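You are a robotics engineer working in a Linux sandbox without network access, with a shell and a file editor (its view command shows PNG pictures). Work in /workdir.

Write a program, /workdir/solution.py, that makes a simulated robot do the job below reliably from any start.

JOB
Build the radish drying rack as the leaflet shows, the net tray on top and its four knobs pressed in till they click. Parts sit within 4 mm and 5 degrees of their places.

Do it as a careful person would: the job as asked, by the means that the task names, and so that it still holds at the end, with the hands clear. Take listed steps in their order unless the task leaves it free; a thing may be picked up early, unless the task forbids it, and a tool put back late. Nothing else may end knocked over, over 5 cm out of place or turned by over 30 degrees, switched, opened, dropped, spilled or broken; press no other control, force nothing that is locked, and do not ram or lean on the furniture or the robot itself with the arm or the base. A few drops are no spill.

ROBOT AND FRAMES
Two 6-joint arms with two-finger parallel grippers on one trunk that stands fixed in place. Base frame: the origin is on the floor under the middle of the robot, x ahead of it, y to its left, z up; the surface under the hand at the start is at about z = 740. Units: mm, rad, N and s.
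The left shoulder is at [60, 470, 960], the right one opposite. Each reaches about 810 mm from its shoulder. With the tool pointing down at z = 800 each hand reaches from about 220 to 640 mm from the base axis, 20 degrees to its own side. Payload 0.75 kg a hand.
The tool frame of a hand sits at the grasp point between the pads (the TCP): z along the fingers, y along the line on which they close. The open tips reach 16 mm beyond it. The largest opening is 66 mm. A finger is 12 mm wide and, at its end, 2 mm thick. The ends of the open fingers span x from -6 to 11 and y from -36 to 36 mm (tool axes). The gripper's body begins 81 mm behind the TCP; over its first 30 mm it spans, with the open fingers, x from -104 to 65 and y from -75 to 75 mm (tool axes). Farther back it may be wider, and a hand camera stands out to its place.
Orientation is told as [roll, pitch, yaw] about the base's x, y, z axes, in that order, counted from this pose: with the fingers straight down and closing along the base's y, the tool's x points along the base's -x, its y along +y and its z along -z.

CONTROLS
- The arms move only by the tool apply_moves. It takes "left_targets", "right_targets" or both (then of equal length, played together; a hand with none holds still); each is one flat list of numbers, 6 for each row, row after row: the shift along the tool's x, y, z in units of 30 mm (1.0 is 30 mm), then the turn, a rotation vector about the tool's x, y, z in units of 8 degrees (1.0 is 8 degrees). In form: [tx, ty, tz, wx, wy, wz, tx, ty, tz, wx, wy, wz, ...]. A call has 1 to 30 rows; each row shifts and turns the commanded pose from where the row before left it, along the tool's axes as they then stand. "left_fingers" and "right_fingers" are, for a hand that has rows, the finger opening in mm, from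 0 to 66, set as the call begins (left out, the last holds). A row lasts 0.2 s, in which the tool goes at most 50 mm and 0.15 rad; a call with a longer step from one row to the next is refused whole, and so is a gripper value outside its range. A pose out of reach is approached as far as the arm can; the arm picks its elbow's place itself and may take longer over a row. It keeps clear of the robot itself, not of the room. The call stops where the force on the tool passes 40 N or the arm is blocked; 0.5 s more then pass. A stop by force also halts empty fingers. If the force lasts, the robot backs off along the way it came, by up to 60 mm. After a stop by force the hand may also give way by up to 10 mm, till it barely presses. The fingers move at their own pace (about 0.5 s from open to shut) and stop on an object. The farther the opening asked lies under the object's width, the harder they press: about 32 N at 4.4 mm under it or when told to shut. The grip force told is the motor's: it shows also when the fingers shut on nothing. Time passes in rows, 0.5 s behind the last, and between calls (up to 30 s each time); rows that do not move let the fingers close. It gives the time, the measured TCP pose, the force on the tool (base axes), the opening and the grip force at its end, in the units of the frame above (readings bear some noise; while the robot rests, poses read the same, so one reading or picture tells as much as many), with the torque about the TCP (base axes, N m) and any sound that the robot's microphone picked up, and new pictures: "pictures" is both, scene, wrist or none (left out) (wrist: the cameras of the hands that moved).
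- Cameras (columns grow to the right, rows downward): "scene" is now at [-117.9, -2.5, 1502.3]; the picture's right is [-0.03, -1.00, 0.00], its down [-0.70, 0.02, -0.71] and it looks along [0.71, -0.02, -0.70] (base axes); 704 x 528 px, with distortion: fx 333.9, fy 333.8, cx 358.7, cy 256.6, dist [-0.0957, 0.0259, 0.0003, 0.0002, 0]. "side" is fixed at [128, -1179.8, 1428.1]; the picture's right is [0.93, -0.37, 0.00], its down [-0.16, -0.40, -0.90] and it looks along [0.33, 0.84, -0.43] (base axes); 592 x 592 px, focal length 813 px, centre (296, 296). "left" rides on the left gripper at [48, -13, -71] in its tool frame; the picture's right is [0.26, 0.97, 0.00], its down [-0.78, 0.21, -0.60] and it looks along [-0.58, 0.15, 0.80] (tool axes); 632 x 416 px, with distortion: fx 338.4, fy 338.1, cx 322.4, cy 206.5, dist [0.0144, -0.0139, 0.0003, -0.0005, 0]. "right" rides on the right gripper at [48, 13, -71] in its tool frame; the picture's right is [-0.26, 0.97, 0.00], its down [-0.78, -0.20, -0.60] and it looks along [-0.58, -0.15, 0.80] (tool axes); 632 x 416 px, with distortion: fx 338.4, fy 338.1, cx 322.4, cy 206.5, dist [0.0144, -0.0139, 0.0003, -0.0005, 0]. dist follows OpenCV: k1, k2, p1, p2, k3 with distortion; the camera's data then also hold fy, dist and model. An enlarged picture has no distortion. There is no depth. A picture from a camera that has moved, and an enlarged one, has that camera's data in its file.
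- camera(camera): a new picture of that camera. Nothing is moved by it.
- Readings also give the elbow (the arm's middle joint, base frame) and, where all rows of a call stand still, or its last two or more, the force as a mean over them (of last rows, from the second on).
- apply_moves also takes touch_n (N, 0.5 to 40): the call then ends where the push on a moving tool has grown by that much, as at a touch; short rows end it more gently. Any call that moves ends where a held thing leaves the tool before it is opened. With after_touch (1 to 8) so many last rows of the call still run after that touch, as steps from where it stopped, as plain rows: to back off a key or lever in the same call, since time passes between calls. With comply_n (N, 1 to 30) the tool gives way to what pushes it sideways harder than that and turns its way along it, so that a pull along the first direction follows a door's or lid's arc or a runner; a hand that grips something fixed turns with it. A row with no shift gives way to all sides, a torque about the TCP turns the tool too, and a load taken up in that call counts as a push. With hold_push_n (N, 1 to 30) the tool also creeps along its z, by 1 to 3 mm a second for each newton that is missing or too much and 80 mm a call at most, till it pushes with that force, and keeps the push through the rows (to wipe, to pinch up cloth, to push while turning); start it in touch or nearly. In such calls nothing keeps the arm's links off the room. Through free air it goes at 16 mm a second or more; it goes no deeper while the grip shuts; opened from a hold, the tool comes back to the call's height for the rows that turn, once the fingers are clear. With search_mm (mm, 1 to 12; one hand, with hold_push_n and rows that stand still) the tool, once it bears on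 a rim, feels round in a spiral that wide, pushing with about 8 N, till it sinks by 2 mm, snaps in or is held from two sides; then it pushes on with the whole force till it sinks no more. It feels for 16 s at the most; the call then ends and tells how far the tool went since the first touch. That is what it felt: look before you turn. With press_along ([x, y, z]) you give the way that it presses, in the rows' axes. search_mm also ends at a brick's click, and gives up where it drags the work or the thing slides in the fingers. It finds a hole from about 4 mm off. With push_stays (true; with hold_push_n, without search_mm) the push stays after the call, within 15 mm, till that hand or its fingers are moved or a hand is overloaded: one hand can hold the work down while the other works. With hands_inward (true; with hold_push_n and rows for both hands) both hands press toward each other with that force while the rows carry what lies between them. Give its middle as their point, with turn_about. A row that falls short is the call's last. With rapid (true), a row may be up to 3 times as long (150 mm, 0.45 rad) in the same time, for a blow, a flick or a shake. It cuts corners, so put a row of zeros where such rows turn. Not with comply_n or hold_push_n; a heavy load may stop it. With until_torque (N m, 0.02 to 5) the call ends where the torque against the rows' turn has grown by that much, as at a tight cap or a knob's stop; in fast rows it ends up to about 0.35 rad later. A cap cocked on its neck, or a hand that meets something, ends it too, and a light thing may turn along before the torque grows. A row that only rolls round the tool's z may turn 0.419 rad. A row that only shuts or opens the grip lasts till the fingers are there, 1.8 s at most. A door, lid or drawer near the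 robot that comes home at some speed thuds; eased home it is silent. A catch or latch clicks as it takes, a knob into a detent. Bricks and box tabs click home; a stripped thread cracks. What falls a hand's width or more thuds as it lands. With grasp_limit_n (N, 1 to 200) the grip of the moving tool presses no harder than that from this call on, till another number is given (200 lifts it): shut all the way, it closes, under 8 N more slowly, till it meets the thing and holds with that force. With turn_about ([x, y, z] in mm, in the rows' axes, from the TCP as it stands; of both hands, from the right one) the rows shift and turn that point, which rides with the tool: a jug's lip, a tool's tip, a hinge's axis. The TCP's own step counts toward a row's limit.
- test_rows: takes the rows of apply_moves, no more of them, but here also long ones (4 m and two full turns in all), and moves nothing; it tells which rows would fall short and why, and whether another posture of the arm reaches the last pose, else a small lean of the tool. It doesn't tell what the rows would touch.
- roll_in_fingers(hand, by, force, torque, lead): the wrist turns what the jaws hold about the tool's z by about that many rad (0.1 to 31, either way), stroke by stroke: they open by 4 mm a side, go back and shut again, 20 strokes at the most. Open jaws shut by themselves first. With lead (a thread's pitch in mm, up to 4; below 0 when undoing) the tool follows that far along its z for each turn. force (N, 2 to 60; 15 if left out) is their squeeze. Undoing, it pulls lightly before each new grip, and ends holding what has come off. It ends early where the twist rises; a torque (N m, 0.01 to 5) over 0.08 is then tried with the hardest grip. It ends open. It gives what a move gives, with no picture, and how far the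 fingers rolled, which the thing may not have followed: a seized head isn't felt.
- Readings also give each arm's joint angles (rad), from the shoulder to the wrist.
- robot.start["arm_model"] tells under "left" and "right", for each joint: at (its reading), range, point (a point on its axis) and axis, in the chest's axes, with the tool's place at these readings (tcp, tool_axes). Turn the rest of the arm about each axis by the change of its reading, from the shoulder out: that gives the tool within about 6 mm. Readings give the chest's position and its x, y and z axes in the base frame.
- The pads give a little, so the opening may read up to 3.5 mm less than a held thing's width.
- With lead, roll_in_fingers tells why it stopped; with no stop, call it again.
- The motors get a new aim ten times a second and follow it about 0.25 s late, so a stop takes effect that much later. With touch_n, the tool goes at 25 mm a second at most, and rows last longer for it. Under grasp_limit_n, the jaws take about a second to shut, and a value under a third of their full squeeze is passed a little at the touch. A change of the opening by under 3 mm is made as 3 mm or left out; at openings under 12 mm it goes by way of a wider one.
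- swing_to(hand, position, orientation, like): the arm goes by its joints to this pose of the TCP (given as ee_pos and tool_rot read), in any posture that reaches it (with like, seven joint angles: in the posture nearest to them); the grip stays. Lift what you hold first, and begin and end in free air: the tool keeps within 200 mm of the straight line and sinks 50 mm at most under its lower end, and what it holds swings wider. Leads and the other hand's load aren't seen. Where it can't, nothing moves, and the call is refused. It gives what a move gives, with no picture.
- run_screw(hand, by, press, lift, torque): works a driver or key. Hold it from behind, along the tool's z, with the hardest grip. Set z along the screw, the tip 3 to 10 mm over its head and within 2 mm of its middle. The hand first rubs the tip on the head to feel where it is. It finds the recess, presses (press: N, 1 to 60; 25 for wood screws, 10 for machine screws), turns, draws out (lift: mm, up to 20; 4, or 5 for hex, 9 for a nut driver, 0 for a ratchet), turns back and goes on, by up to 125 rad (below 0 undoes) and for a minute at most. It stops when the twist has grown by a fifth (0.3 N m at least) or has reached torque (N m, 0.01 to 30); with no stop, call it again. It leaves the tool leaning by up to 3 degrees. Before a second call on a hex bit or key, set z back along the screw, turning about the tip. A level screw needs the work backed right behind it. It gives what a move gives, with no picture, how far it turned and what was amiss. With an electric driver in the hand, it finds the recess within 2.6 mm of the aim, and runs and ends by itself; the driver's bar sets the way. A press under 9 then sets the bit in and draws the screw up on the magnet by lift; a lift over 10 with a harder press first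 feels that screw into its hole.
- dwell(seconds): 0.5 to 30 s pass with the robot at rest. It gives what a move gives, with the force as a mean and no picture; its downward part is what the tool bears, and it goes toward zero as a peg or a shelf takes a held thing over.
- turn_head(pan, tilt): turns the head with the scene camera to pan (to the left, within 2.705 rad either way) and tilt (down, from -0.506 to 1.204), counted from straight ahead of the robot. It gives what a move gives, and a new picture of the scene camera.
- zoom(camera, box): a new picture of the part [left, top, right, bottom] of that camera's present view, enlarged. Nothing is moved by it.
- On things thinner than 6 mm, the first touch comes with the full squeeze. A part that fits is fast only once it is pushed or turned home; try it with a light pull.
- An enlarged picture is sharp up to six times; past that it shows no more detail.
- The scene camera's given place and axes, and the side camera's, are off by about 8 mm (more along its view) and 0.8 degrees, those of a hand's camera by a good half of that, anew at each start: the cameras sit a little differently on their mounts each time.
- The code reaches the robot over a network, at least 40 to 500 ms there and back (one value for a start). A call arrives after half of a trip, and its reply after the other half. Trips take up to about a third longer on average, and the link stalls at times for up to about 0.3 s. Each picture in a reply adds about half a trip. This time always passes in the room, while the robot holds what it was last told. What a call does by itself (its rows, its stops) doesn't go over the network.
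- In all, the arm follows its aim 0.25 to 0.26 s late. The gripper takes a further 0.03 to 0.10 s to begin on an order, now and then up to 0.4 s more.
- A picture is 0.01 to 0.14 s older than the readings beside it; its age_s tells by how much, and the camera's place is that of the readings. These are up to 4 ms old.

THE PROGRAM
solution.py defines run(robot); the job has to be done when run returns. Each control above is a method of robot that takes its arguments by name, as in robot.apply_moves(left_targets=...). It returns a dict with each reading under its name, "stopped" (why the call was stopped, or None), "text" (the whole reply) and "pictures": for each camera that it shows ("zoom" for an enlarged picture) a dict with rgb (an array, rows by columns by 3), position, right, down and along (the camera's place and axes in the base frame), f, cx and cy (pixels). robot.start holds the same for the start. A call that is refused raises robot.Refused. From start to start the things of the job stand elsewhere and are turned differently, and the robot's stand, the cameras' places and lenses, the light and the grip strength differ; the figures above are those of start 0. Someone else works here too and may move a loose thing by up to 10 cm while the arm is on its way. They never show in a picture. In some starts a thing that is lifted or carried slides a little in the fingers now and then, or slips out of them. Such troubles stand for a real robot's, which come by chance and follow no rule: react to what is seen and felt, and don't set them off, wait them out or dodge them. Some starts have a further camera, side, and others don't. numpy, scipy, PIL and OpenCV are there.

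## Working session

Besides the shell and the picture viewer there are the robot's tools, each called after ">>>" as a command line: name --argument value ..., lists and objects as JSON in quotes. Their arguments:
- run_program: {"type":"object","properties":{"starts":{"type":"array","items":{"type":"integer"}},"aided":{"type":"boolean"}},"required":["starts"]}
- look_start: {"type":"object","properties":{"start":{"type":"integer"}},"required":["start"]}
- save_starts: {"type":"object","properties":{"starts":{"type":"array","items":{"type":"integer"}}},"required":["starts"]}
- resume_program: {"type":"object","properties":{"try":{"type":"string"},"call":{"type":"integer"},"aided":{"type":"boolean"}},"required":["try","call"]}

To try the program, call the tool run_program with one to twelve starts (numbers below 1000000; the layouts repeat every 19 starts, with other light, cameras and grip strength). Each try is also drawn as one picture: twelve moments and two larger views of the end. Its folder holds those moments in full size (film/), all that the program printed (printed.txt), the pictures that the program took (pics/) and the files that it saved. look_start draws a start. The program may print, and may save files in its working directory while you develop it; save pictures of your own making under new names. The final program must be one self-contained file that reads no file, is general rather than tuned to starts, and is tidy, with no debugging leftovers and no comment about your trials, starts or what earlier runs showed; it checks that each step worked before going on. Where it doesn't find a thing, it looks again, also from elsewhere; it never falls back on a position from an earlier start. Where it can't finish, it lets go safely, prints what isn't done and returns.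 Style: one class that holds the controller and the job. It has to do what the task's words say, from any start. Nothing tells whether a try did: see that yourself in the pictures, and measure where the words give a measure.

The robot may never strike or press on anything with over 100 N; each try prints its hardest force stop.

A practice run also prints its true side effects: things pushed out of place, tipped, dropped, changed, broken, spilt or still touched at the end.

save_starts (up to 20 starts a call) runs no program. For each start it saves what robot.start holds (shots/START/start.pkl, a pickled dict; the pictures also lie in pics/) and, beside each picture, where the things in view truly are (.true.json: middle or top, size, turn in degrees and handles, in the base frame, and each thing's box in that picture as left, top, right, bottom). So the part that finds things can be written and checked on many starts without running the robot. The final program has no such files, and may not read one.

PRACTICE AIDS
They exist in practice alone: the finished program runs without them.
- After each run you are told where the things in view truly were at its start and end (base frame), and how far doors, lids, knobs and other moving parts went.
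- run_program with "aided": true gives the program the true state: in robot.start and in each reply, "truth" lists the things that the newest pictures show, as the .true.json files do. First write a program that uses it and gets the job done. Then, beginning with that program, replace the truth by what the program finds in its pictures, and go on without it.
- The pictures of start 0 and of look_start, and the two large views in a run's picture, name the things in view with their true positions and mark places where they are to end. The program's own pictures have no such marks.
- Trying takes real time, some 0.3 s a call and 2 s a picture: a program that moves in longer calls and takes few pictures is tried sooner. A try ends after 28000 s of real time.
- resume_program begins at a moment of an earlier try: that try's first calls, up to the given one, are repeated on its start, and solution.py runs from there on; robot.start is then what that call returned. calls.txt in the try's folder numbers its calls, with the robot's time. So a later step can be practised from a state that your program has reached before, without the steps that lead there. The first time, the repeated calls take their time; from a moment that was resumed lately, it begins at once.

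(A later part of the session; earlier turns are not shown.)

```bash
cd /workdir && ls && wc -l src/* dev/* && cat build.py && cat my/r1.py
```

```text
all.txt
build.py
dev
my
pics
runs
shots
solution.py
src
start0
    19 src/0_head.py
   105 src/a_geometry.py
   125 src/b_shapes.py
   240 src/c_vision.py
   107 src/d_parts.py
   186 src/dd_search.py
   146 src/e_arms.py
    80 src/f_room.py
   138 src/g_plans.py
   607 src/h_job.py
    78 dev/base.py
    16 dev/c1.py
    10 dev/c2.py
    29 dev/dbg.py
   115 dev/e1.py
    20 dev/e2.py
    11 dev/e3.py
    23 dev/e4.py
    38 dev/e5.py
    10 dev/hist.py
    17 dev/j1.py
    15 dev/j2.py
    12 dev/j3.py
     7 dev/j4.py
    15 dev/ld.py
    39 dev/lib.py
    12 dev/raw.py
     8 dev/res.py
    21 dev/snap.py
    13 dev/t1.py
    19 dev/t2.py
    32 dev/t3.py
    42 dev/t4.py
    30 dev/t5.py
    29 dev/t6.py
    24 dev/t7.py
    25 dev/t8.py
    85 dev/vis.py
  2548 total
import sys,glob
parts=sorted(glob.glob('/workdir/src/*.py'))
s=''.join(open(p).read() for p in parts)
for extra in sys.argv[1:]: s+='\n\n'+open(f'/workdir/dev/{extra}.py').read()
open('/workdir/solution.py','w').write(s.rstrip('\n')+'\n')
compile(s,'solution.py','exec');print(len(s.splitlines()),'lines')
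# offline rehearsal of the planning, with perfect arms and no pictures
import sys;sys.path.insert(0,'/workdir/dev')
import lib
from lib import *
FRICTION[:]=0;SAG[:]=0
class Fake:
    Refused=KeyboardInterrupt
    def __init__(s,r): s.start=r
class R(RackBuilder):
    def send(s,arm,aims,opening=None,**k):
        arm.aim=arm.q=aims[-1].copy();arm.hand.T=hand_pose(arm,arm.q);s.rows+=len(aims)
        if opening is not None: arm.width=opening or (WIDTHS[s.cur.kind]-1)
    def slide(s,arm,point,goal,*a):
        s.send(arm,[s.reach(arm,shifted(arm.hand.T,goal-carry(arm.hand.T,point)))])
    def look(s,*a): s.sounds+='snap'
    def calibrate(s):
        s.park(*s.arms);s.calibrated=True
        for arm in s.arms:
            tray=min(of_kind(s.things,*TRAYS),key=lambda t:np.linalg.norm(place_of(t)-arm.shoulder));n=0
            heading = bearing(place_of(tray) - arm.shoulder);near = max(0.0, np.linalg.norm((place_of(tray) - arm.shoulder)[:2]) - 500)
            for ahead,height,turn,tilt,roll in TRAY_LOOKOUTS: n+=s.visit(arm,pose(place_of(tray)+about_z(heading)@(ahead-near,0,height),leaning(heading+turn,tilt,roll)))
            s.out.append(f'cal{n}');s.park(arm)
    def survey(s):
        s.park(*s.arms);s.awkward=[k for k in of_kind(s.things,'knob') if k.parent is None];s.surveyed=True
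    def move(s,plan,seat,goal):
        if plan.cost==np.inf: return super().move(plan,seat,goal)
        s.cur=plan.thing;tag=plan.thing.kind[0]+('' if seat else '@%.0f,%.0f'%tuple(goal[:2,3]))
        s.out.append(f'{tag}:{plan.arm.name[0].upper()}{plan.cost:.1f}')
        try: super().move(plan,seat,goal)
        except RuntimeError as e: s.out.append(f'!!{e}');raise
    def press(s,k):
        try: super().press(k)
        except RuntimeError as e: s.out.append(f'!!{e}');raise
for n in map(int,sys.argv[1:]):
    d=glob.glob(f'/workdir/runs/02[23]_start{19+n%19}')[0];b=R(Fake(pickle.load(open(d+'/log.pkl','rb'))[0][2]))
    st=pickle.load(open(d+'/state.pkl','rb'));st.pop('unchecked');b.__dict__.update(st);b.out=[];b.rows=0;t0=time.time()
    if n>=19:
        rng=np.random.default_rng(n)
        for _ in range(300):
            t=rng.choice([t for t in b.things if t.parent is None and t.kind!='board']);T=t.T;a=rng.uniform(0,7);t.T=shifted(pose(T[:3,3],about_z(rng.uniform(-.3,.3))@T[:3,:3]),rng.uniform(40,100)*np.array([np.cos(a),np.sin(a),0]))
            P=skins([t]);c=((P[:,:2]-PLAN[0,0])/4).astype(int).clip(0,np.array(b.table.shape)-1)
            if KDTree(b.points(t)[:,:2]).query(P[:,:2])[0].min()>15 and b.table[c[:,0],c[:,1]].all() and min(np.linalg.norm(place_of(t)-a.shoulder) for a in b.arms)<740: b.out.append(f'moved {t.kind} {place_of(t)[:2].round()}');break
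            t.T=T
    b.work();print(n,f'{time.time()-t0:.0f}s',b.rows,*b.out,flush=True)
    top=of_kind(b.things,'net tray')[0]
    for k in b.loose('knob') if top.parent else []:
        print('  left over',place_of(k),np.degrees(bearing(k.T[:,2])))
        pts=b.points(k)
        for arm in b.arms:
            print('   take',arm.name,np.array([best_station(arm,p,pts,44)[0] for c,p in grasps(k)]).round(1))
            for c in ordered_corners(top):
                if not any(np.linalg.norm(t.T[:3,3]-c)<10 for t in b.things if t.parent is top):
                    print('   leave',carry(world(top),c),np.array([best_leaving(arm,'knob',inverse(p[0])@world(k),world(top)@pose(c),pts)[0] for _,p in grasps(k)]).round(1))
    im=np.full((800,1600,3),255,np.uint8);im[np.kron(b.table,np.ones((4,4)))[:790,:1600].nonzero()]=230
    for P,c in ((b.fence,(255,0,0)),(skins(b.things),(0,0,0))):
        for p in P: cv2.circle(im,(int(p[1]+800),int(p[0]-170)),1,c,-1)
    cv2.imwrite(f'/workdir/my/plan_{n}.png',cv2.resize(im[::-1,::-1],None,fx=.5,fy=.5,interpolation=cv2.INTER_AREA))
```

```bash
cd /workdir && cat src/0_head.py src/a_geometry.py src/b_shapes.py src/d_parts.py
```

```text
"""Builds the radish drying rack: drip tray, posts, slatted tray, posts, net tray, knobs.

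The parts are found by fitting their shapes to the edges in the pictures. Lengths are in mm,
angles in rad unless a name or a note says degrees.
"""

import contextlib
import itertools
from types import SimpleNamespace

import cv2
import numpy as np
from scipy.optimize import least_squares
from scipy.spatial import ConvexHull, KDTree
from scipy.spatial.transform import Rotation

TABLE_Z = 740.0


# ---------------------------------------------------------------- poses

UP = np.array([0.0, 0.0, 1.0])
TOOL_DOWN = np.diag([-1.0, 1.0, -1.0])


def pose(place=(0, 0, 0), turn=None):
    """A 4 x 4 pose from a place and a rotation matrix."""
    T = np.eye(4)
    T[:3, 3] = place
    if turn is not None:
        T[:3, :3] = turn
    return T


def inverse(T):
    return pose(-T[:3, :3].T @ T[:3, 3], T[:3, :3].T)


def carry(T, points):
    """Points of the frame T, told in the frame that T is told in."""
    return np.asarray(points, float) @ T[:3, :3].T + T[:3, 3]


def rotation(vector):
    return cv2.Rodrigues(np.asarray(vector, float))[0]


def rotation_vector(R):
    return Rotation.from_matrix(R).as_rotvec()


def about_z(angle):
    c, s = np.cos(angle), np.sin(angle)
    return np.array([[c, -s, 0], [s, c, 0], [0, 0, 1]])


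def about_y(angle):
    c, s = np.cos(angle), np.sin(angle)
    return np.array([[c, 0, s], [0, 1, 0], [-s, 0, c]])


def twist(step):
    """The pose for a shift and a rotation vector."""
    return pose(step[:3], rotation(step[3:]))


def untwist(T):
    return np.r_[T[:3, 3], rotation_vector(T[:3, :3])]


def shifted(T, by):
    return pose(T[:3, 3] + by, T[:3, :3])


def unit(v):
    return v / np.maximum(np.linalg.norm(v, axis=-1, keepdims=True), 1e-9)


def wrap(angle):
    return (angle + np.pi) % (2 * np.pi) - np.pi


def bearing(v):
    return np.arctan2(v[1], v[0])


def angle_between(a, b):
    """In degrees."""
    return np.degrees(np.arccos(np.clip(unit(a) @ unit(b), -1, 1)))


def spread(shift, turn):
    """Six standard deviations from millimetres and degrees (one number or three each)."""
    return np.r_[np.ones(3) * shift, np.radians(np.ones(3) * turn)] + 1e-6


def frame(T, parent=None, shape=None, **more):
    """A node of the scene, equal only to itself: a pose in its parent's frame, and perhaps a shape."""
    return SimpleNamespace(identity=object(), T=T, parent=parent, shape=shape, **more)


def world(node):
    return node.T if node.parent is None else world(node.parent) @ node.T


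def lineage(node):
    return [] if node is None else [node] + lineage(node.parent)


def family(nodes, elder):
    """Of these nodes, the elder and all that it bears."""
    return [node for node in nodes if elder in lineage(node)]


def place_of(node):
    return world(node)[:3, 3]


def attach(node, parent):
    """Hangs a node on another parent without moving it."""
    T = world(node)
    node.parent, node.T = parent, T if parent is None else inverse(world(parent)) @ T


# ---------------------------------------------------------------- shapes

TABLE, BAMBOO, BROWN, BOARD, HOLE, METAL, NET, RED, DARK = range(9)
COLOURS = np.array([(95, 118, 135), (175, 140, 85), (135, 90, 60), (88, 60, 48), (42, 24, 14),
                    (160, 160, 158), (55, 115, 70), (155, 40, 35), (36, 36, 36)], float)


def lathe(profile, x=0.0, y=0.0):
    """Bands of a turned solid; the profile's (radius, z, material) run upward along its outside."""
    return [(x, y, r0, z0, r1, z1, m) for (r0, z0, m), (r1, z1, _) in zip(profile, profile[1:])]


def hull(corners, material):
    """A convex solid: its face planes, its edges and its material."""
    corners = np.array(corners, float)
    solid = ConvexHull(corners)
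    planes, edges = solid.equations, []
    for face, neighbours in enumerate(solid.neighbors):
        for k, other in enumerate(neighbours):
            if other > face and planes[face, :3] @ planes[other, :3] < 0.99:
                edges.append(corners[np.delete(solid.simplices[face], k)])
    return np.unique(planes.round(6), axis=0), np.array(edges), material


def block(xs, ys, zs, material):
    return hull(list(itertools.product(xs, ys, zs)), material)


def shape(bands=(), hulls=(), hidden=()):
    """A shape of turned bands and convex solids; the hidden solids cover but give no edges."""
    bands = np.array(bands, float).reshape(-1, 7)
    rings = np.unique(np.r_[bands[:, :4], bands[:, [0, 1, 4, 5]]], axis=0)
    rings = rings[rings[:, 2] > 0]
    solids = list(hulls) + list(hidden)
    rim = np.c_[rings[:, 2], rings[:, 2], 0 * rings[:, 2]]
    extent = np.concatenate([rings[:, [0, 1, 3]] - rim, rings[:, [0, 1, 3]] + rim]
                            + [edges.reshape(-1, 3) for _, edges, _ in solids])
    lines = np.concatenate([np.zeros((0, 2, 3))] + [edges for _, edges, _ in hulls])
    return SimpleNamespace(bands=bands, rings=rings, lines=lines, solids=solids,
                           low=extent.min(0), high=extent.max(0))


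def cast_shape(form, origin, rays):
    """Distance, material and normal where unit rays from origin first meet a shape."""
    count = len(rays)
    reach, material, normal = np.full(count, np.inf), np.zeros(count, int), np.zeros((count, 3))
    every = np.arange(count)

    def take(t, m, n):
        nearer = t < reach
        reach[nearer], material[nearer], normal[nearer] = t[nearer], m[nearer], n[nearer]

    if len(form.bands):
        x, y, r0, z0, r1, z1, kind = form.bands.T
        ox, oy, oz = origin[0] - x, origin[1] - y, origin[2] - z0
        dx, dy, dz = rays[:, :1], rays[:, 1:2], rays[:, 2:]
        flat = z0 == z1
        slope = (r1 - r0) / np.where(flat, 1, z1 - z0)
        radius = r0 + slope * oz
        a = dx * dx + dy * dy - (slope * dz) ** 2
        b = ox * dx + oy * dy - radius * slope * dz
        root = np.sqrt(b * b - a * (ox * ox + oy * oy - radius ** 2))
        t = np.where(flat, -oz / dz, (-b - np.sign(z1 - z0) * root) / a)
        px, py = ox + t * dx, oy + t * dy
        r = np.hypot(px, py)
        share = np.where(flat, (r - r0) / (r1 - r0), (oz + t * dz) / (z1 - z0))
        t = np.where((t > 0) & (share >= 0) & (share <= 1), t, np.inf)
        k = t.argmin(1)
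        out = (z1 - z0)[k] / r[every, k]
        take(t[every, k], kind[k].astype(int),
             unit(np.c_[px[every, k] * out, py[every, k] * out, (r0 - r1)[k]]))
    for planes, _, kind in form.solids:
        rate = rays @ planes[:, :3].T
        t = -(planes[:, :3] @ origin + planes[:, 3]) / rate
        entries = np.where(rate < 0, t, -np.inf)
        k = entries.argmax(1)
        entry = entries[every, k]
        hit = (entry > 0) & (entry < np.where(rate > 0, t, np.inf).min(1))
        take(np.where(hit, entry, np.inf), np.full(count, kind), planes[k, :3])
    return reach, material, normal


def cast(things, origin, rays):
    """As cast_shape for a whole scene on the table; also tells which thing is met (-1: none)."""
    with np.errstate(all="ignore"):
        reach = np.where(rays[:, 2] < 0, (TABLE_Z - 3 - origin[2]) / rays[:, 2], 1e6)
        material, normal = np.full(len(rays), TABLE), np.tile(UP, (len(rays), 1))
        owner = np.full(len(rays), -1)
        for number, thing in enumerate(things):
            T, form = world(thing), thing.shape
            start, local = carry(inverse(T), origin), rays @ T[:3, :3]
            a, b = (form.low - 0.1 - start) / local, (form.high + 0.1 - start) / local
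            near = np.flatnonzero(np.maximum(np.minimum(a, b).max(1), 0) < np.maximum(a, b).min(1))
            if len(near):
                t, m, n = cast_shape(form, start, local[near])
                nearer = t < np.where(owner[near] < 0, np.inf, reach[near])
                k = near[nearer]
                reach[k], material[k], owner[k] = t[nearer], m[nearer], number
                normal[k] = n[nearer] @ T[:3, :3].T
    return reach, material, normal, owner


def outline(form, eye, pitch):
    """Points and tangents along a shape's edges and silhouettes, pitch radians apart for the eye."""
    x, y, r0, z0, r1, z1, _ = form.bands[form.bands[:, 3] < form.bands[:, 5]].T
    ex, ey = eye[0] - x, eye[1] - y
    cosine = (r0 + (r1 - r0) / (z1 - z0) * (eye[2] - z0)) / np.maximum(np.hypot(ex, ey), 1e-6)
    lines = [form.lines]
    for side in (1, -1):
        phi = np.arctan2(ey, ex) + side * np.arccos(np.clip(cosine, -1, 1))
        ends = [np.c_[x + r * np.cos(phi), y + r * np.sin(phi), z] for r, z in ((r0, z0), (r1, z1))]
        lines.append(np.stack(ends, 1)[np.abs(cosine) < 1])
    points, tangents = [np.zeros((0, 3))], [np.zeros((0, 3))]
    for a, b in np.concatenate(lines):
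        count = int(round(np.linalg.norm(b - a) / (pitch * np.linalg.norm((a + b) / 2 - eye))))
        points.append(a + np.outer((np.arange(count) + 0.5) / max(count, 1), b - a))
        tangents.append(np.tile(unit(b - a), (count, 1)))
    for x, y, r, z in form.rings:
        count = max(6, int(3 * np.pi * r / (pitch * np.linalg.norm(eye - (x, y, z)))))
        phi = (np.arange(count) + 0.3) * 2 * np.pi / count
        points.append(np.c_[x + r * np.cos(phi), y + r * np.sin(phi), np.full(count, z)])
        tangents.append(np.c_[-np.sin(phi), np.cos(phi), np.zeros(count)])
    return np.concatenate(points), np.concatenate(tangents)


# ---------------------------------------------------------------- the kit

TRAY_HEIGHT, POST_BODY, PEG = 32.0, 58.0, 12.0
TIER = TRAY_HEIGHT + POST_BODY
WALL_TOP, FLOOR_TOP = 27.1, 7.7
POST_RADIUS, KNOB_RADIUS, KNOB_HEAD = 9.47, 11.65, 19.15
CORNERS = [np.array([x, y, TRAY_HEIGHT]) for x in (-110, 110) for y in (-68, 68)]
HOLES = [np.array([x, 0, 16.0]) for x in range(-120, 121, 48)]
FLOORS = {"drip tray": METAL, "slatted tray": BAMBOO, "net tray": NET}
TRAYS = list(FLOORS)
WIDTHS = {"post": 2 * POST_RADIUS, "knob": 2 * KNOB_RADIUS} | dict.fromkeys(TRAYS, 8.0)
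LOWER_PEG = [(0, -11.8, BAMBOO), (4.7, -11.8, BAMBOO), (5.9, -10.6, BAMBOO)]


def tray_shape(floor):
    bush = [(0, 0, BROWN), (13.42, 0, BROWN), (13.42, 31.8, BROWN), (7.7, 31.8, BROWN),
            (6.15, 30.5, HOLE), (6.15, 18.8, HOLE), (0, 18.8, HOLE)]
    solids = [block((-101, 101), (y - 4, y + 4), (4.1, WALL_TOP), BAMBOO) for y in (-68, 68)]
    solids += [block((x - 4, x + 4), (-59, 59), (4.1, WALL_TOP), BAMBOO) for x in (-110, 110)]
    if floor == BAMBOO:
        solids += [block((x - 5.9, x + 5.9), (-64, 64), (4.85, FLOOR_TOP), floor)
                   for x in 17.63 * np.arange(-5, 6)]
    else:
        solids.append(block((-106, 106), (-64, 64), (4, FLOOR_TOP), floor))
    shade = [block((-106, 106), (-64, 64), (4.2, 4.8), HOLE)] if floor == BAMBOO else []
    return shape([band for x, y, _ in CORNERS for band in lathe(bush, x, y)], solids, shade)


def post_shape():
    half = LOWER_PEG + [(5.9, 0, BAMBOO), (POST_RADIUS, 0, BAMBOO)]
    return shape(lathe(half + [(r, POST_BODY - z, m) for r, z, m in half[::-1]]))


def knob_shape():
    head = [(5.9, 0), (10.9, 0), (KNOB_RADIUS, 3.6), (KNOB_RADIUS, 14.15), (9.05, KNOB_HEAD), (0, KNOB_HEAD)]
    return shape(lathe(LOWER_PEG + [(r, z, RED) for r, z in head]))


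def board_shape():
    holes = [band for x, _, z in HOLES for band in lathe([(6.43, z + 0.05, HOLE), (0, z + 0.05, HOLE)], x)]
    return shape(holes, [block((-142, 142), (-20, 20), (0, 16), BOARD)])


def skin(form, pitch=7.0):
    """Points spread over a shape's edges and round faces."""
    points = [np.linspace(a, b, int(np.linalg.norm(b - a) / pitch) + 2) for a, b in form.lines]
    for x, y, r0, z0, r1, z1, _ in form.bands:
        for r, z in np.linspace((r0, z0), (r1, z1), int(abs(z1 - z0) / pitch) + 2):
            phi = np.linspace(0, 2 * np.pi, int(r) + 2)
            points.append(np.c_[x + r * np.cos(phi), y + r * np.sin(phi), np.full(len(phi), z)])
    points = np.concatenate(points)
    points = points[np.argsort(-points[:, 2], kind="stable")]
    return points[np.unique(np.round(points / 5), axis=0, return_index=True)[1]]


SHAPES = {kind: tray_shape(floor) for kind, floor in FLOORS.items()}
SHAPES.update({"post": post_shape(), "knob": knob_shape(), "board": board_shape()})
SKINS = {kind: skin(form) for kind, form in SHAPES.items()}
BOXES = {kind: block(*zip(form.low, form.high), DARK) for kind, form in SHAPES.items()}


def part(kind, T, parent=None):
    """A part; trays and boards have their origin underneath, posts and knobs above the lower peg."""
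    return frame(T, parent, SHAPES[kind], kind=kind)


def of_kind(things, *kinds):
    return [thing for thing in things if thing.kind in kinds]


def skins(things):
    return np.concatenate([np.zeros((0, 3))] + [carry(world(thing), SKINS[thing.kind]) for thing in things])


def foot(thing):
    """The point of a part that meets its seat first."""
    return np.zeros(3) if thing.kind in TRAYS else -PEG * UP


def fastener(tray):
    """The kind of part that goes into a tray's corners."""
    return "knob" if tray.kind == TRAYS[-1] else "post"


def rack(T, tiers):
    """The parts of a rack that stands at T and is built up to so many trays, the top one last."""
    things = [part(TRAYS[0], T)]
    for kind in TRAYS[1:tiers]:
        below = things[-1]
        things += [part("post", pose(corner), below) for corner in CORNERS] + [part(kind, pose(TIER * UP), below)]
    return things


def laid(place, heading):
    """The pose of a post or knob that lies with its top toward heading."""
    return pose(place, about_z(heading) @ about_y(np.pi / 2))


def is_lying(thing):
    return abs(world(thing)[2, 2]) < 0.7


def leeway(thing, shift, turn):
    """The spread of a thing that may have shifted and turned on what it rests on."""
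    return spread((0, shift, shift), (4 * turn, 0, 0)) if is_lying(thing) else spread((shift, shift, 0), (0, 0, turn))
```

```bash
cd /workdir && cat src/e_arms.py src/f_room.py src/g_plans.py
```

```text
# ---------------------------------------------------------------- arms and hands

UPPER_ARM, UPPER_BEND, FOREARM, HAND_LENGTH = 305.86, 0.196, 300.0, 199.8
JOINT_LOW = np.array([-1.9, -1.5, 0.6, -2.6, 0.22, -2.98])
JOINT_HIGH = np.array([1.9, 1.15, 2.95, 2.6, 2.12, 2.98])
FRICTION = np.array([1.5, 13.0, 5.0, 2.0, 2.0, 2.0]) / 1000
SAG = np.array([0, -10.0, 0, 0, 0, 0]) / 1000
STIFFNESS = 230e3  # N mm per rad
SHIFT_GRID = np.array(list(itertools.product(range(-4, 5), repeat=3)), float)
ERROR_SPREAD = np.r_[np.full(6, 0.05), spread(12, 1.2), spread(1, 0.3)]
MOUNTS = {"left": (48, -12.7, -70, -0.544, -0.4181, 1.2642),
          "right": (48, 12.7, -70, -0.4479, -0.5822, 1.7592)}
HAND_BODY = [block((-28, 28), (-75, 75), (-115, -78), DARK), block((-112, 0), (-32, 32), (-160, -86), DARK),
             block((25, 67), (-30, 30), (-110, -62), DARK), block((-38, 38), (-45, 45), (-225, -110), DARK)]


def finger_shape(side):
    blade = [(x, y, 16.2) for x in (-1.55, 8.36) for y in (0, 2)]
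    blade += [(x, y, -39.7) for x, y in ((21.1, 5.46), (19.67, 26.3), (-21.43, 5.46), (-20.43, 26.3))]
    knuckle = [(x, y, z) for y in (2, 30)
               for x, z in ((19.6, -36.7), (28.6, -45.7), (32.6, -53.7), (29.6, -65), (-22.4, -39.7), (-30.4, -65))]
    return shape([], [hull(np.multiply(blade, (1, side, 1)), DARK)], [hull(np.multiply(knuckle, (1, side, 1)), DARK)])


def make_arm(name):
    """An arm: its joints as read (q) and as commanded (aim), its errors, and the nodes of its hand."""
    side = 1 if name == "left" else -1
    hand = frame(np.eye(4))
    return SimpleNamespace(
        name=name, side=side, shoulder=np.array([60.0, 470 * side, 960]), hand=hand, held=None,
        signs=np.array([-side, 1, 1, -side, 1, -side]), q=None, aim=None, way=np.zeros(6), sag=SAG.copy(),
        errors=np.zeros(18), slack=np.eye(4), sightings=[], width=66.0,
        camera=frame(twist(np.array(MOUNTS[name])), hand), body=frame(np.eye(4), hand, shape(hidden=HAND_BODY)),
        fingers=[frame(np.eye(4), hand, finger_shape(s)) for s in (-1, 1)])


def elbow_and_wrist(q):
    upper, fore = q[1] + UPPER_BEND, q[1] + q[2]
    elbow = UPPER_ARM * np.array([np.sin(upper), 0, np.cos(upper)])
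    return np.array([elbow, elbow + FOREARM * np.array([np.sin(fore), 0, np.cos(fore)])]) @ about_z(q[0]).T


def forward(q):
    """The tool's pose, seen from the shoulder."""
    R = about_z(q[0]) @ about_y(q[1] + q[2]) @ about_z(q[3]) @ about_y(q[4]) @ about_z(q[5])
    return pose(elbow_and_wrist(q)[1] + HAND_LENGTH * R[:, 2], R)


def backward(T):
    """The joints for a tool pose seen from the shoulder, elbow up; None if it lies too far."""
    wrist = T[:3, 3] - HAND_LENGTH * T[:3, 2]
    out, span = np.hypot(*wrist[:2]), np.linalg.norm(wrist)
    cosine = (UPPER_ARM ** 2 + span ** 2 - FOREARM ** 2) / (2 * UPPER_ARM * span)
    if cosine > 1:
        return None
    upper = np.arctan2(out, wrist[2]) - np.arccos(cosine)
    fore = np.arctan2(out - UPPER_ARM * np.sin(upper), wrist[2] - UPPER_ARM * np.cos(upper))
    M = (about_z(bearing(wrist)) @ about_y(fore)).T @ T[:3, :3]
    return np.array([bearing(wrist), upper - UPPER_BEND, fore - upper + UPPER_BEND, np.arctan2(M[1, 2], M[0, 2]),
                     np.arccos(np.clip(M[2, 2], -1, 1)), np.arctan2(M[2, 1], -M[2, 0])])


def jacobian(q):
    """How the tool shifts and turns, in base axes, with each joint."""
    T = forward(q)
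    moved = [forward(q + step) for step in 1e-5 * np.eye(6)]
    return 1e5 * np.array([np.r_[M[:3, 3] - T[:3, 3], rotation_vector(M[:3, :3] @ T[:3, :3].T)] for M in moved]).T


def modelled_pose(arm, q, errors):
    """Where the hand truly is at these readings, given the errors of the joints, the base and the tool."""
    return shifted(twist(errors[6:12]) @ forward(q + errors[:6]) @ twist(errors[12:]), arm.shoulder)


def hand_pose(arm, q):
    return modelled_pose(arm, q, arm.errors) @ arm.slack


def joints_for(arm, T, margin=0.0):
    """The readings that truly put the hand at T; None if they lie beyond the limits less a margin."""
    errors = arm.errors
    q = backward(inverse(twist(errors[6:12])) @ shifted(T, -arm.shoulder) @ inverse(twist(errors[12:]) @ arm.slack))
    if q is None:
        return None
    q = wrap(q - errors[:6])
    return q if np.all((q > JOINT_LOW + margin) & (q < JOINT_HIGH - margin)) else None


def learn_errors(arm):
    """Fits the arm's errors to the poses in which its camera has seen the hand."""
    def misses(x):
        return np.concatenate([untwist(inverse(modelled_pose(arm, q, x * ERROR_SPREAD)) @ T) / doubt
                               for q, T, doubt in arm.sightings] + [x])

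    arm.errors = least_squares(misses, arm.errors / ERROR_SPREAD, loss="soft_l1", f_scale=2.5, max_nfev=12).x * ERROR_SPREAD


def give_way(way, step, band):
    """What joints do when their aims step: how far they move, and how far they then pull against their friction."""
    strain = way * band + step
    return strain - np.clip(strain, -band, band), np.clip(strain / band, -1, 1)


def shift_for(arm, q, way, point, goal, height_weight):
    """The shift of the command that brings a point of the hand nearest to goal, whichever joints stick."""
    here = carry(hand_pose(arm, q), point)
    motion = 1e5 * np.array([carry(hand_pose(arm, q + step), point) - here for step in 1e-5 * np.eye(6)])
    steps = np.linalg.inv(jacobian(q))[:, :3].T
    best = miss = goal - here
    for size in (4.5, 1.2, 0.3):
        shifts = best + size * SHIFT_GRID
        cost = 0.004 * ((shifts - miss) ** 2).sum(1)
        for band in (0.75 * FRICTION, 1.25 * FRICTION):
            cost += (((give_way(way, shifts @ steps, band)[0] @ motion - miss) * (1, 1, height_weight)) ** 2).sum(1)
        best = shifts[cost.argmin()]
    return best


def leaning(heading, tilt, roll=0.0):
    """A tool that points down and leans its tips toward heading, the camera behind them; degrees of tilt and roll."""
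    return about_z(heading) @ about_y(np.pi - np.radians(tilt)) @ about_z(np.radians(roll))


def rows_between(aims):
    """The rows of apply_moves that take the commanded pose through these joint aims."""
    poses = [forward(aim) for aim in aims]
    steps = [untwist(inverse(A) @ B) for A, B in zip(poses, poses[1:])]
    return np.array(steps) / np.r_[np.full(3, 30), np.full(3, np.radians(8))]


def joint_line(start, end, step=38.0, eased=True):
    """Joint vectors from start (left out) to end, with the tool going step mm a row at most."""
    A, B = forward(start), forward(end)
    length = max(np.abs(end - start)[:3].max() * 400, np.linalg.norm(B[:3, 3] - A[:3, 3]))
    count = int(max(length / step, np.abs(end - start).max() / 0.12)) + 1
    while True:
        share = np.arange(count + 1) / count
        share = 0.2 * share + 0.4 * (1 - np.cos(np.pi * share)) if eased else share
        path = start + np.outer(share, end - start)
        rows = rows_between(path)
        excess = max(np.linalg.norm(rows[:, :3], axis=1).max() * 30 / step, np.linalg.norm(rows[:, 3:], axis=1).max() / 0.88)
        if excess <= 1:
            return list(path[1:])
        count = int(count * excess) + 1


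# ---------------------------------------------------------------- room to move

SAFE_GAP = 25.0
PLATFORM = np.array([(x, y, z) for y in range(-700, 701, 14)
                     for x, z in ((190, 790), (190, 820), (190, 850), (160, 850), (130, 850), (100, 850))], float)


def obstacles(things, fence):
    """Points that the arms keep clear of."""
    return np.concatenate([PLATFORM, fence, skins(things)])


def fence_round(cells):
    """Points that wall in these cells of the plan, as far as they lie at the back of the table."""
    rim = PLAN[cells & grown(~cells, CELL) & (PLAN[..., 0] > 600)][::3]
    return np.concatenate([np.c_[rim, np.full(len(rim), TABLE_Z + height)] for height in range(10, 280, 24)])


def clearance(arm, q, points, width, load=None, low=False):
    """The least gap between the arm at q, with its load, and the points or the table; if low, the tips may near that."""
    T = hand_pose(arm, q)
    solids = [(solid, T) for solid in HAND_BODY]
    for side, finger in zip((-1, 1), arm.fingers):
        solids += [(solid, T @ pose((0, side * width / 2, 0))) for solid in finger.shape.solids]
    gaps = [carry(P, edges)[..., 2].min() - TABLE_Z for (_, edges, _), P in solids]
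    if low and min(gaps) > 1:
        gaps = gaps[:len(HAND_BODY)]
    if load is not None:
        solids.append((BOXES[load.kind], T @ load.T))
        gaps.append(carry(T @ load.T, SKINS[load.kind])[:, 2].min() - TABLE_Z)
    elbow, wrist = arm.shoulder + elbow_and_wrist(q)
    along = ((points - elbow) @ (wrist - elbow) / FOREARM ** 2).clip(0, 1)
    gaps.append(np.linalg.norm(points - elbow - np.outer(along, wrist - elbow), axis=1).min() - 45)
    points = points[np.linalg.norm(points - T[:3, 3], axis=1) < 280]
    if len(points):
        for (planes, _, _), P in solids:
            normals = planes[:, :3] @ P[:3, :3].T
            gaps.append((normals @ points.T + (planes[:, 3] - normals @ P[:3, 3])[:, None]).max(0).min())
    return min(gaps)


def raised(arm, q, level, pull):
    """The joints for the same hand, lifted to a level and drawn toward the shoulder, further if need be."""
    T = hand_pose(arm, q)
    inward = unit((arm.shoulder - T[:3, 3]) * (1, 1, 0))
    for more in range(0, 200, 30):
        found = joints_for(arm, shifted(T, max(0, level - T[2, 3]) * UP + (pull + more) * inward))
        if found is not None:
            return found
    return q


def route(arm, goal, points):
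    """A path of joint vectors to goal, as low and direct as the points allow; None if all would touch."""
    def gap(q):
        return clearance(arm, q, points, arm.width, arm.held)

    ends = [(hand_pose(arm, q)[:3, 3], gap(q)) for q in (arm.q, goal)]
    low = min(place[2] for place, _ in ends)
    detours = sorted(itertools.product(range(0, 361, 40), (0, 70, 140)), key=lambda d: d[0] + 1.3 * d[1])
    best, best_lack = None, 0.7 * SAFE_GAP
    for lift, pull in detours:
        stops = [arm.q] + [raised(arm, q, low + lift, pull) for q in (arm.q, goal)] + [goal]
        lack = 0.0
        for q in (q for a, b in zip(stops, stops[1:]) for q in joint_line(a, b, 22, eased=False)):
            place = hand_pose(arm, q)[:3, 3]
            wanted = min([SAFE_GAP] + [free + 0.2 * np.linalg.norm(place - end) - 3 for end, free in ends])
            found = gap(q)
            lack = max(lack, SAFE_GAP * (wanted - found) / max(wanted, 4.0))
            if lack >= best_lack:
                break
        if lack < best_lack:
            best, best_lack = stops, lack
        if lack <= 0:
            break
    if best is None:
        return None
    return [q for a, b in zip(best, best[1:]) if np.abs(a - b).max() > 1e-4 for q in joint_line(a, b)] + [goal]


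# ---------------------------------------------------------------- grips and plans

BACK_OFF, HOVER = 45.0, 24.0
OPENINGS = {"post": 38, "knob": 44} | dict.fromkeys(TRAYS, 28)
SPINS = [pose(turn=about_z(angle)) for angle in np.radians(np.arange(0, 360, 15))]
TCP, FINGERTIP = np.zeros(3), np.array([6, 0, 16.2])
FAIR_COST = 5.0


def alike(kind, T):
    """The poses in which a part looks as it does at T."""
    return [T @ spin for spin in (SPINS[::12] if kind in TRAYS else SPINS)]


def pinch(place, heading, tilt, room):
    """The hand that pinches at place and reaches no farther than room below it; tilt in degrees."""
    R = leaning(heading, tilt)
    corner = max(-R[2, 0] * (x - 1.5) for x in (-5, 9))
    return pose(place, R) @ pose((-1.5, 0, -max(2.0, 16.2 + (room - corner) / R[2, 2])))


def grasps(thing):
    """Ways to take a thing where it is: for each, its cost and the hand poses that give the same hold."""
    T, kind = world(thing), thing.kind
    if kind in TRAYS:
        walls = [((x, 68 * s, WALL_TOP), 0, abs(x) / 60) for s in (-1, 1) for x in (0, -35, 35)]
        walls += [((110 * s, 0, WALL_TOP), np.pi / 2, 0.6) for s in (-1, 1)]
        return [(cost + abs(tilt) / 40, [T @ pinch(place, heading + flip, tilt, WALL_TOP - FLOOR_TOP - 3)])
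                for place, heading, cost in walls for flip in (0, np.pi) for tilt in (0, 12, -12, 24, -24, 36, -33)]
    if is_lying(thing):
        ways = [(0, 9.5 if kind == "knob" else 36, tilt) for tilt in (-38, -33, -25, -12, 0, 12, 25, 33, 39, 45, 51)]
        if kind == "knob":
            ways += [(skew, 9.5 if abs(skew) < 60 else 3.7, tilt)
                     for skew in (-75, -45, -30, -15, 15, 30, 45, 75, 90) for tilt in (0, 25, 39, 45, 51)]
        return [(FAIR_COST * (skew != 0),
                 [pinch(carry(T, middle * UP), bearing(T[:, 2]) + np.radians(skew) + flip, tilt, WIDTHS[kind] / 2 - 2.2)])
                for skew, middle, tilt in ways for flip in (0, np.pi)]
    height = 9.5 if kind == "knob" else 42
    T = T if T[2, 2] > 0 else T @ pose(KNOB_HEAD * UP, TOOL_DOWN)
    return [(abs(tilt - 20) / 40, [T @ spin @ pinch(height * UP, 0, tilt, height - 2.2) for spin in SPINS])
            for tilt in (0, 10, 18, 26, 34, 42, 50, -20, -35)]


def posture_cost(q):
    room = np.minimum(q - JOINT_LOW, JOINT_HIGH - q)
    return (0.06 / (room + 0.04)).sum() + 0.3 * abs(q[3]) + 0.05 * abs(q[5])


def best_station(arm, poses, points, opening):
    """Of the hand poses for taking or leaving a thing, the cheapest that can be come to and left: (cost, pose)."""
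    reachable = []
    for T in poses:
        if T[2, 2] > 0.25 or np.linalg.norm(T[:3, 3] - arm.shoulder) > 800:
            continue
        joints = []
        for P in (T, shifted(T, HOVER * UP), T @ pose(-BACK_OFF * UP)):
            joints.append(joints_for(arm, P, 0.05))
            if joints[-1] is None:
                break
        else:
            reachable.append((max(posture_cost(q) for q in joints), T, joints))
    best = (np.inf, None)
    for cost, T, (at, above, behind) in sorted(reachable, key=lambda r: r[0]):
        if cost >= best[0]:
            break
        gap = clearance(arm, at, points, opening, low=True)
        if gap > 3:
            gap = min(gap, clearance(arm, behind, points, opening), clearance(arm, above, points, opening) + 3)
        if gap > 3:
            best = min(best, (cost + max(0.0, 12 / gap - 0.6), T), key=lambda b: b[0])
    return best


def best_leaving(arm, kind, hold, goal, points):
    """The cheapest hand pose for leaving a part at goal, given its pose in the hand: (cost, pose)."""
    return best_station(arm, [T @ inverse(hold) for T in alike(kind, goal)], points, OPENINGS[kind])


def takings(arms, thing, points):
    """The ways to take a thing that are open among these points, each with cost, arm and hold; the cheapest first."""
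    holders = [arm for arm in arms if arm.held is thing]
    ways = [SimpleNamespace(cost=0.0, thing=thing, arm=arm, hold=thing.T) for arm in holders]
    for (cost, poses), arm in itertools.product([] if holders else grasps(thing), arms):
        more, T = best_station(arm, poses, points, OPENINGS[thing.kind])
        if T is not None:
            ways.append(SimpleNamespace(cost=cost + more, thing=thing, arm=arm, hold=inverse(T) @ world(thing)))
    return sorted(ways, key=lambda way: way.cost)


def best_move(ways, goal, points, whim=0.0):
    """Of the ways to take a thing, the cheapest for leaving it at goal; with some whim, not always the same one."""
    best = SimpleNamespace(cost=np.inf)
    for way in ways:
        cost = way.cost + whim * np.random.random()
        if cost < best.cost:
            cost += best_leaving(way.arm, way.thing.kind, way.hold, goal, points)[0]
        if cost < best.cost:
            best = SimpleNamespace(**vars(way) | {"cost": cost})
    return best


def gap_around(T, points):
    """How far the points stay, seen from above, from a tray at T."""
    beyond = np.abs(carry(inverse(T), points)[:, :2]) - SHAPES[TRAYS[0]].high[:2]
    return np.linalg.norm(beyond.clip(0), axis=1).min(initial=1000)


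def site_cost(arms, T, points):
    """How awkward it is to build the rack at T among these points."""
    corners, gap = carry(T, CORNERS), gap_around(T, points)
    reach = np.min([np.linalg.norm((corners - arm.shoulder)[:, :2], axis=1) for arm in arms], axis=0).max()
    return max(0, reach - 590) / 30 + max(0, 390 - corners[:, 0].min()) / 30 + (max(0, 80 / gap - 1.5) if gap > 8 else np.inf)


def building_costs(arms, T, ways, points):
    """The costs of bringing each tray, given the ways to take it, and each knob to a rack at T."""
    built = rack(T, len(TRAYS))
    for kind in TRAYS[::-1]:
        level = built.index(of_kind(built, kind)[0])
        if kind in ways:
            yield best_move(ways[kind], world(built[level]), np.r_[points, skins(built[:level])]).cost
    hold = inverse(pinch(9.5 * UP, 0, 65, 9))
    for corner in CORNERS:
        goal = world(built[-1]) @ pose(corner)
        yield min(best_leaving(arm, "knob", hold, goal, np.r_[points, skins(built)])[0] for arm in arms)


def same_stand(A, B):
    """Whether trays at these poses stand alike."""
    return np.abs(np.sort(carry(A, CORNERS), 0) - np.sort(carry(B, CORNERS), 0)).max() < 15


def ordered_corners(tray):
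    """A tray's corners, the two on the left first and of each two the far one first."""
    corners = sorted(CORNERS, key=lambda corner: -carry(world(tray), corner)[1])
    return [corner for two in (corners[:2], corners[2:]) for corner in sorted(two, key=lambda c: -carry(world(tray), c)[0])]
```

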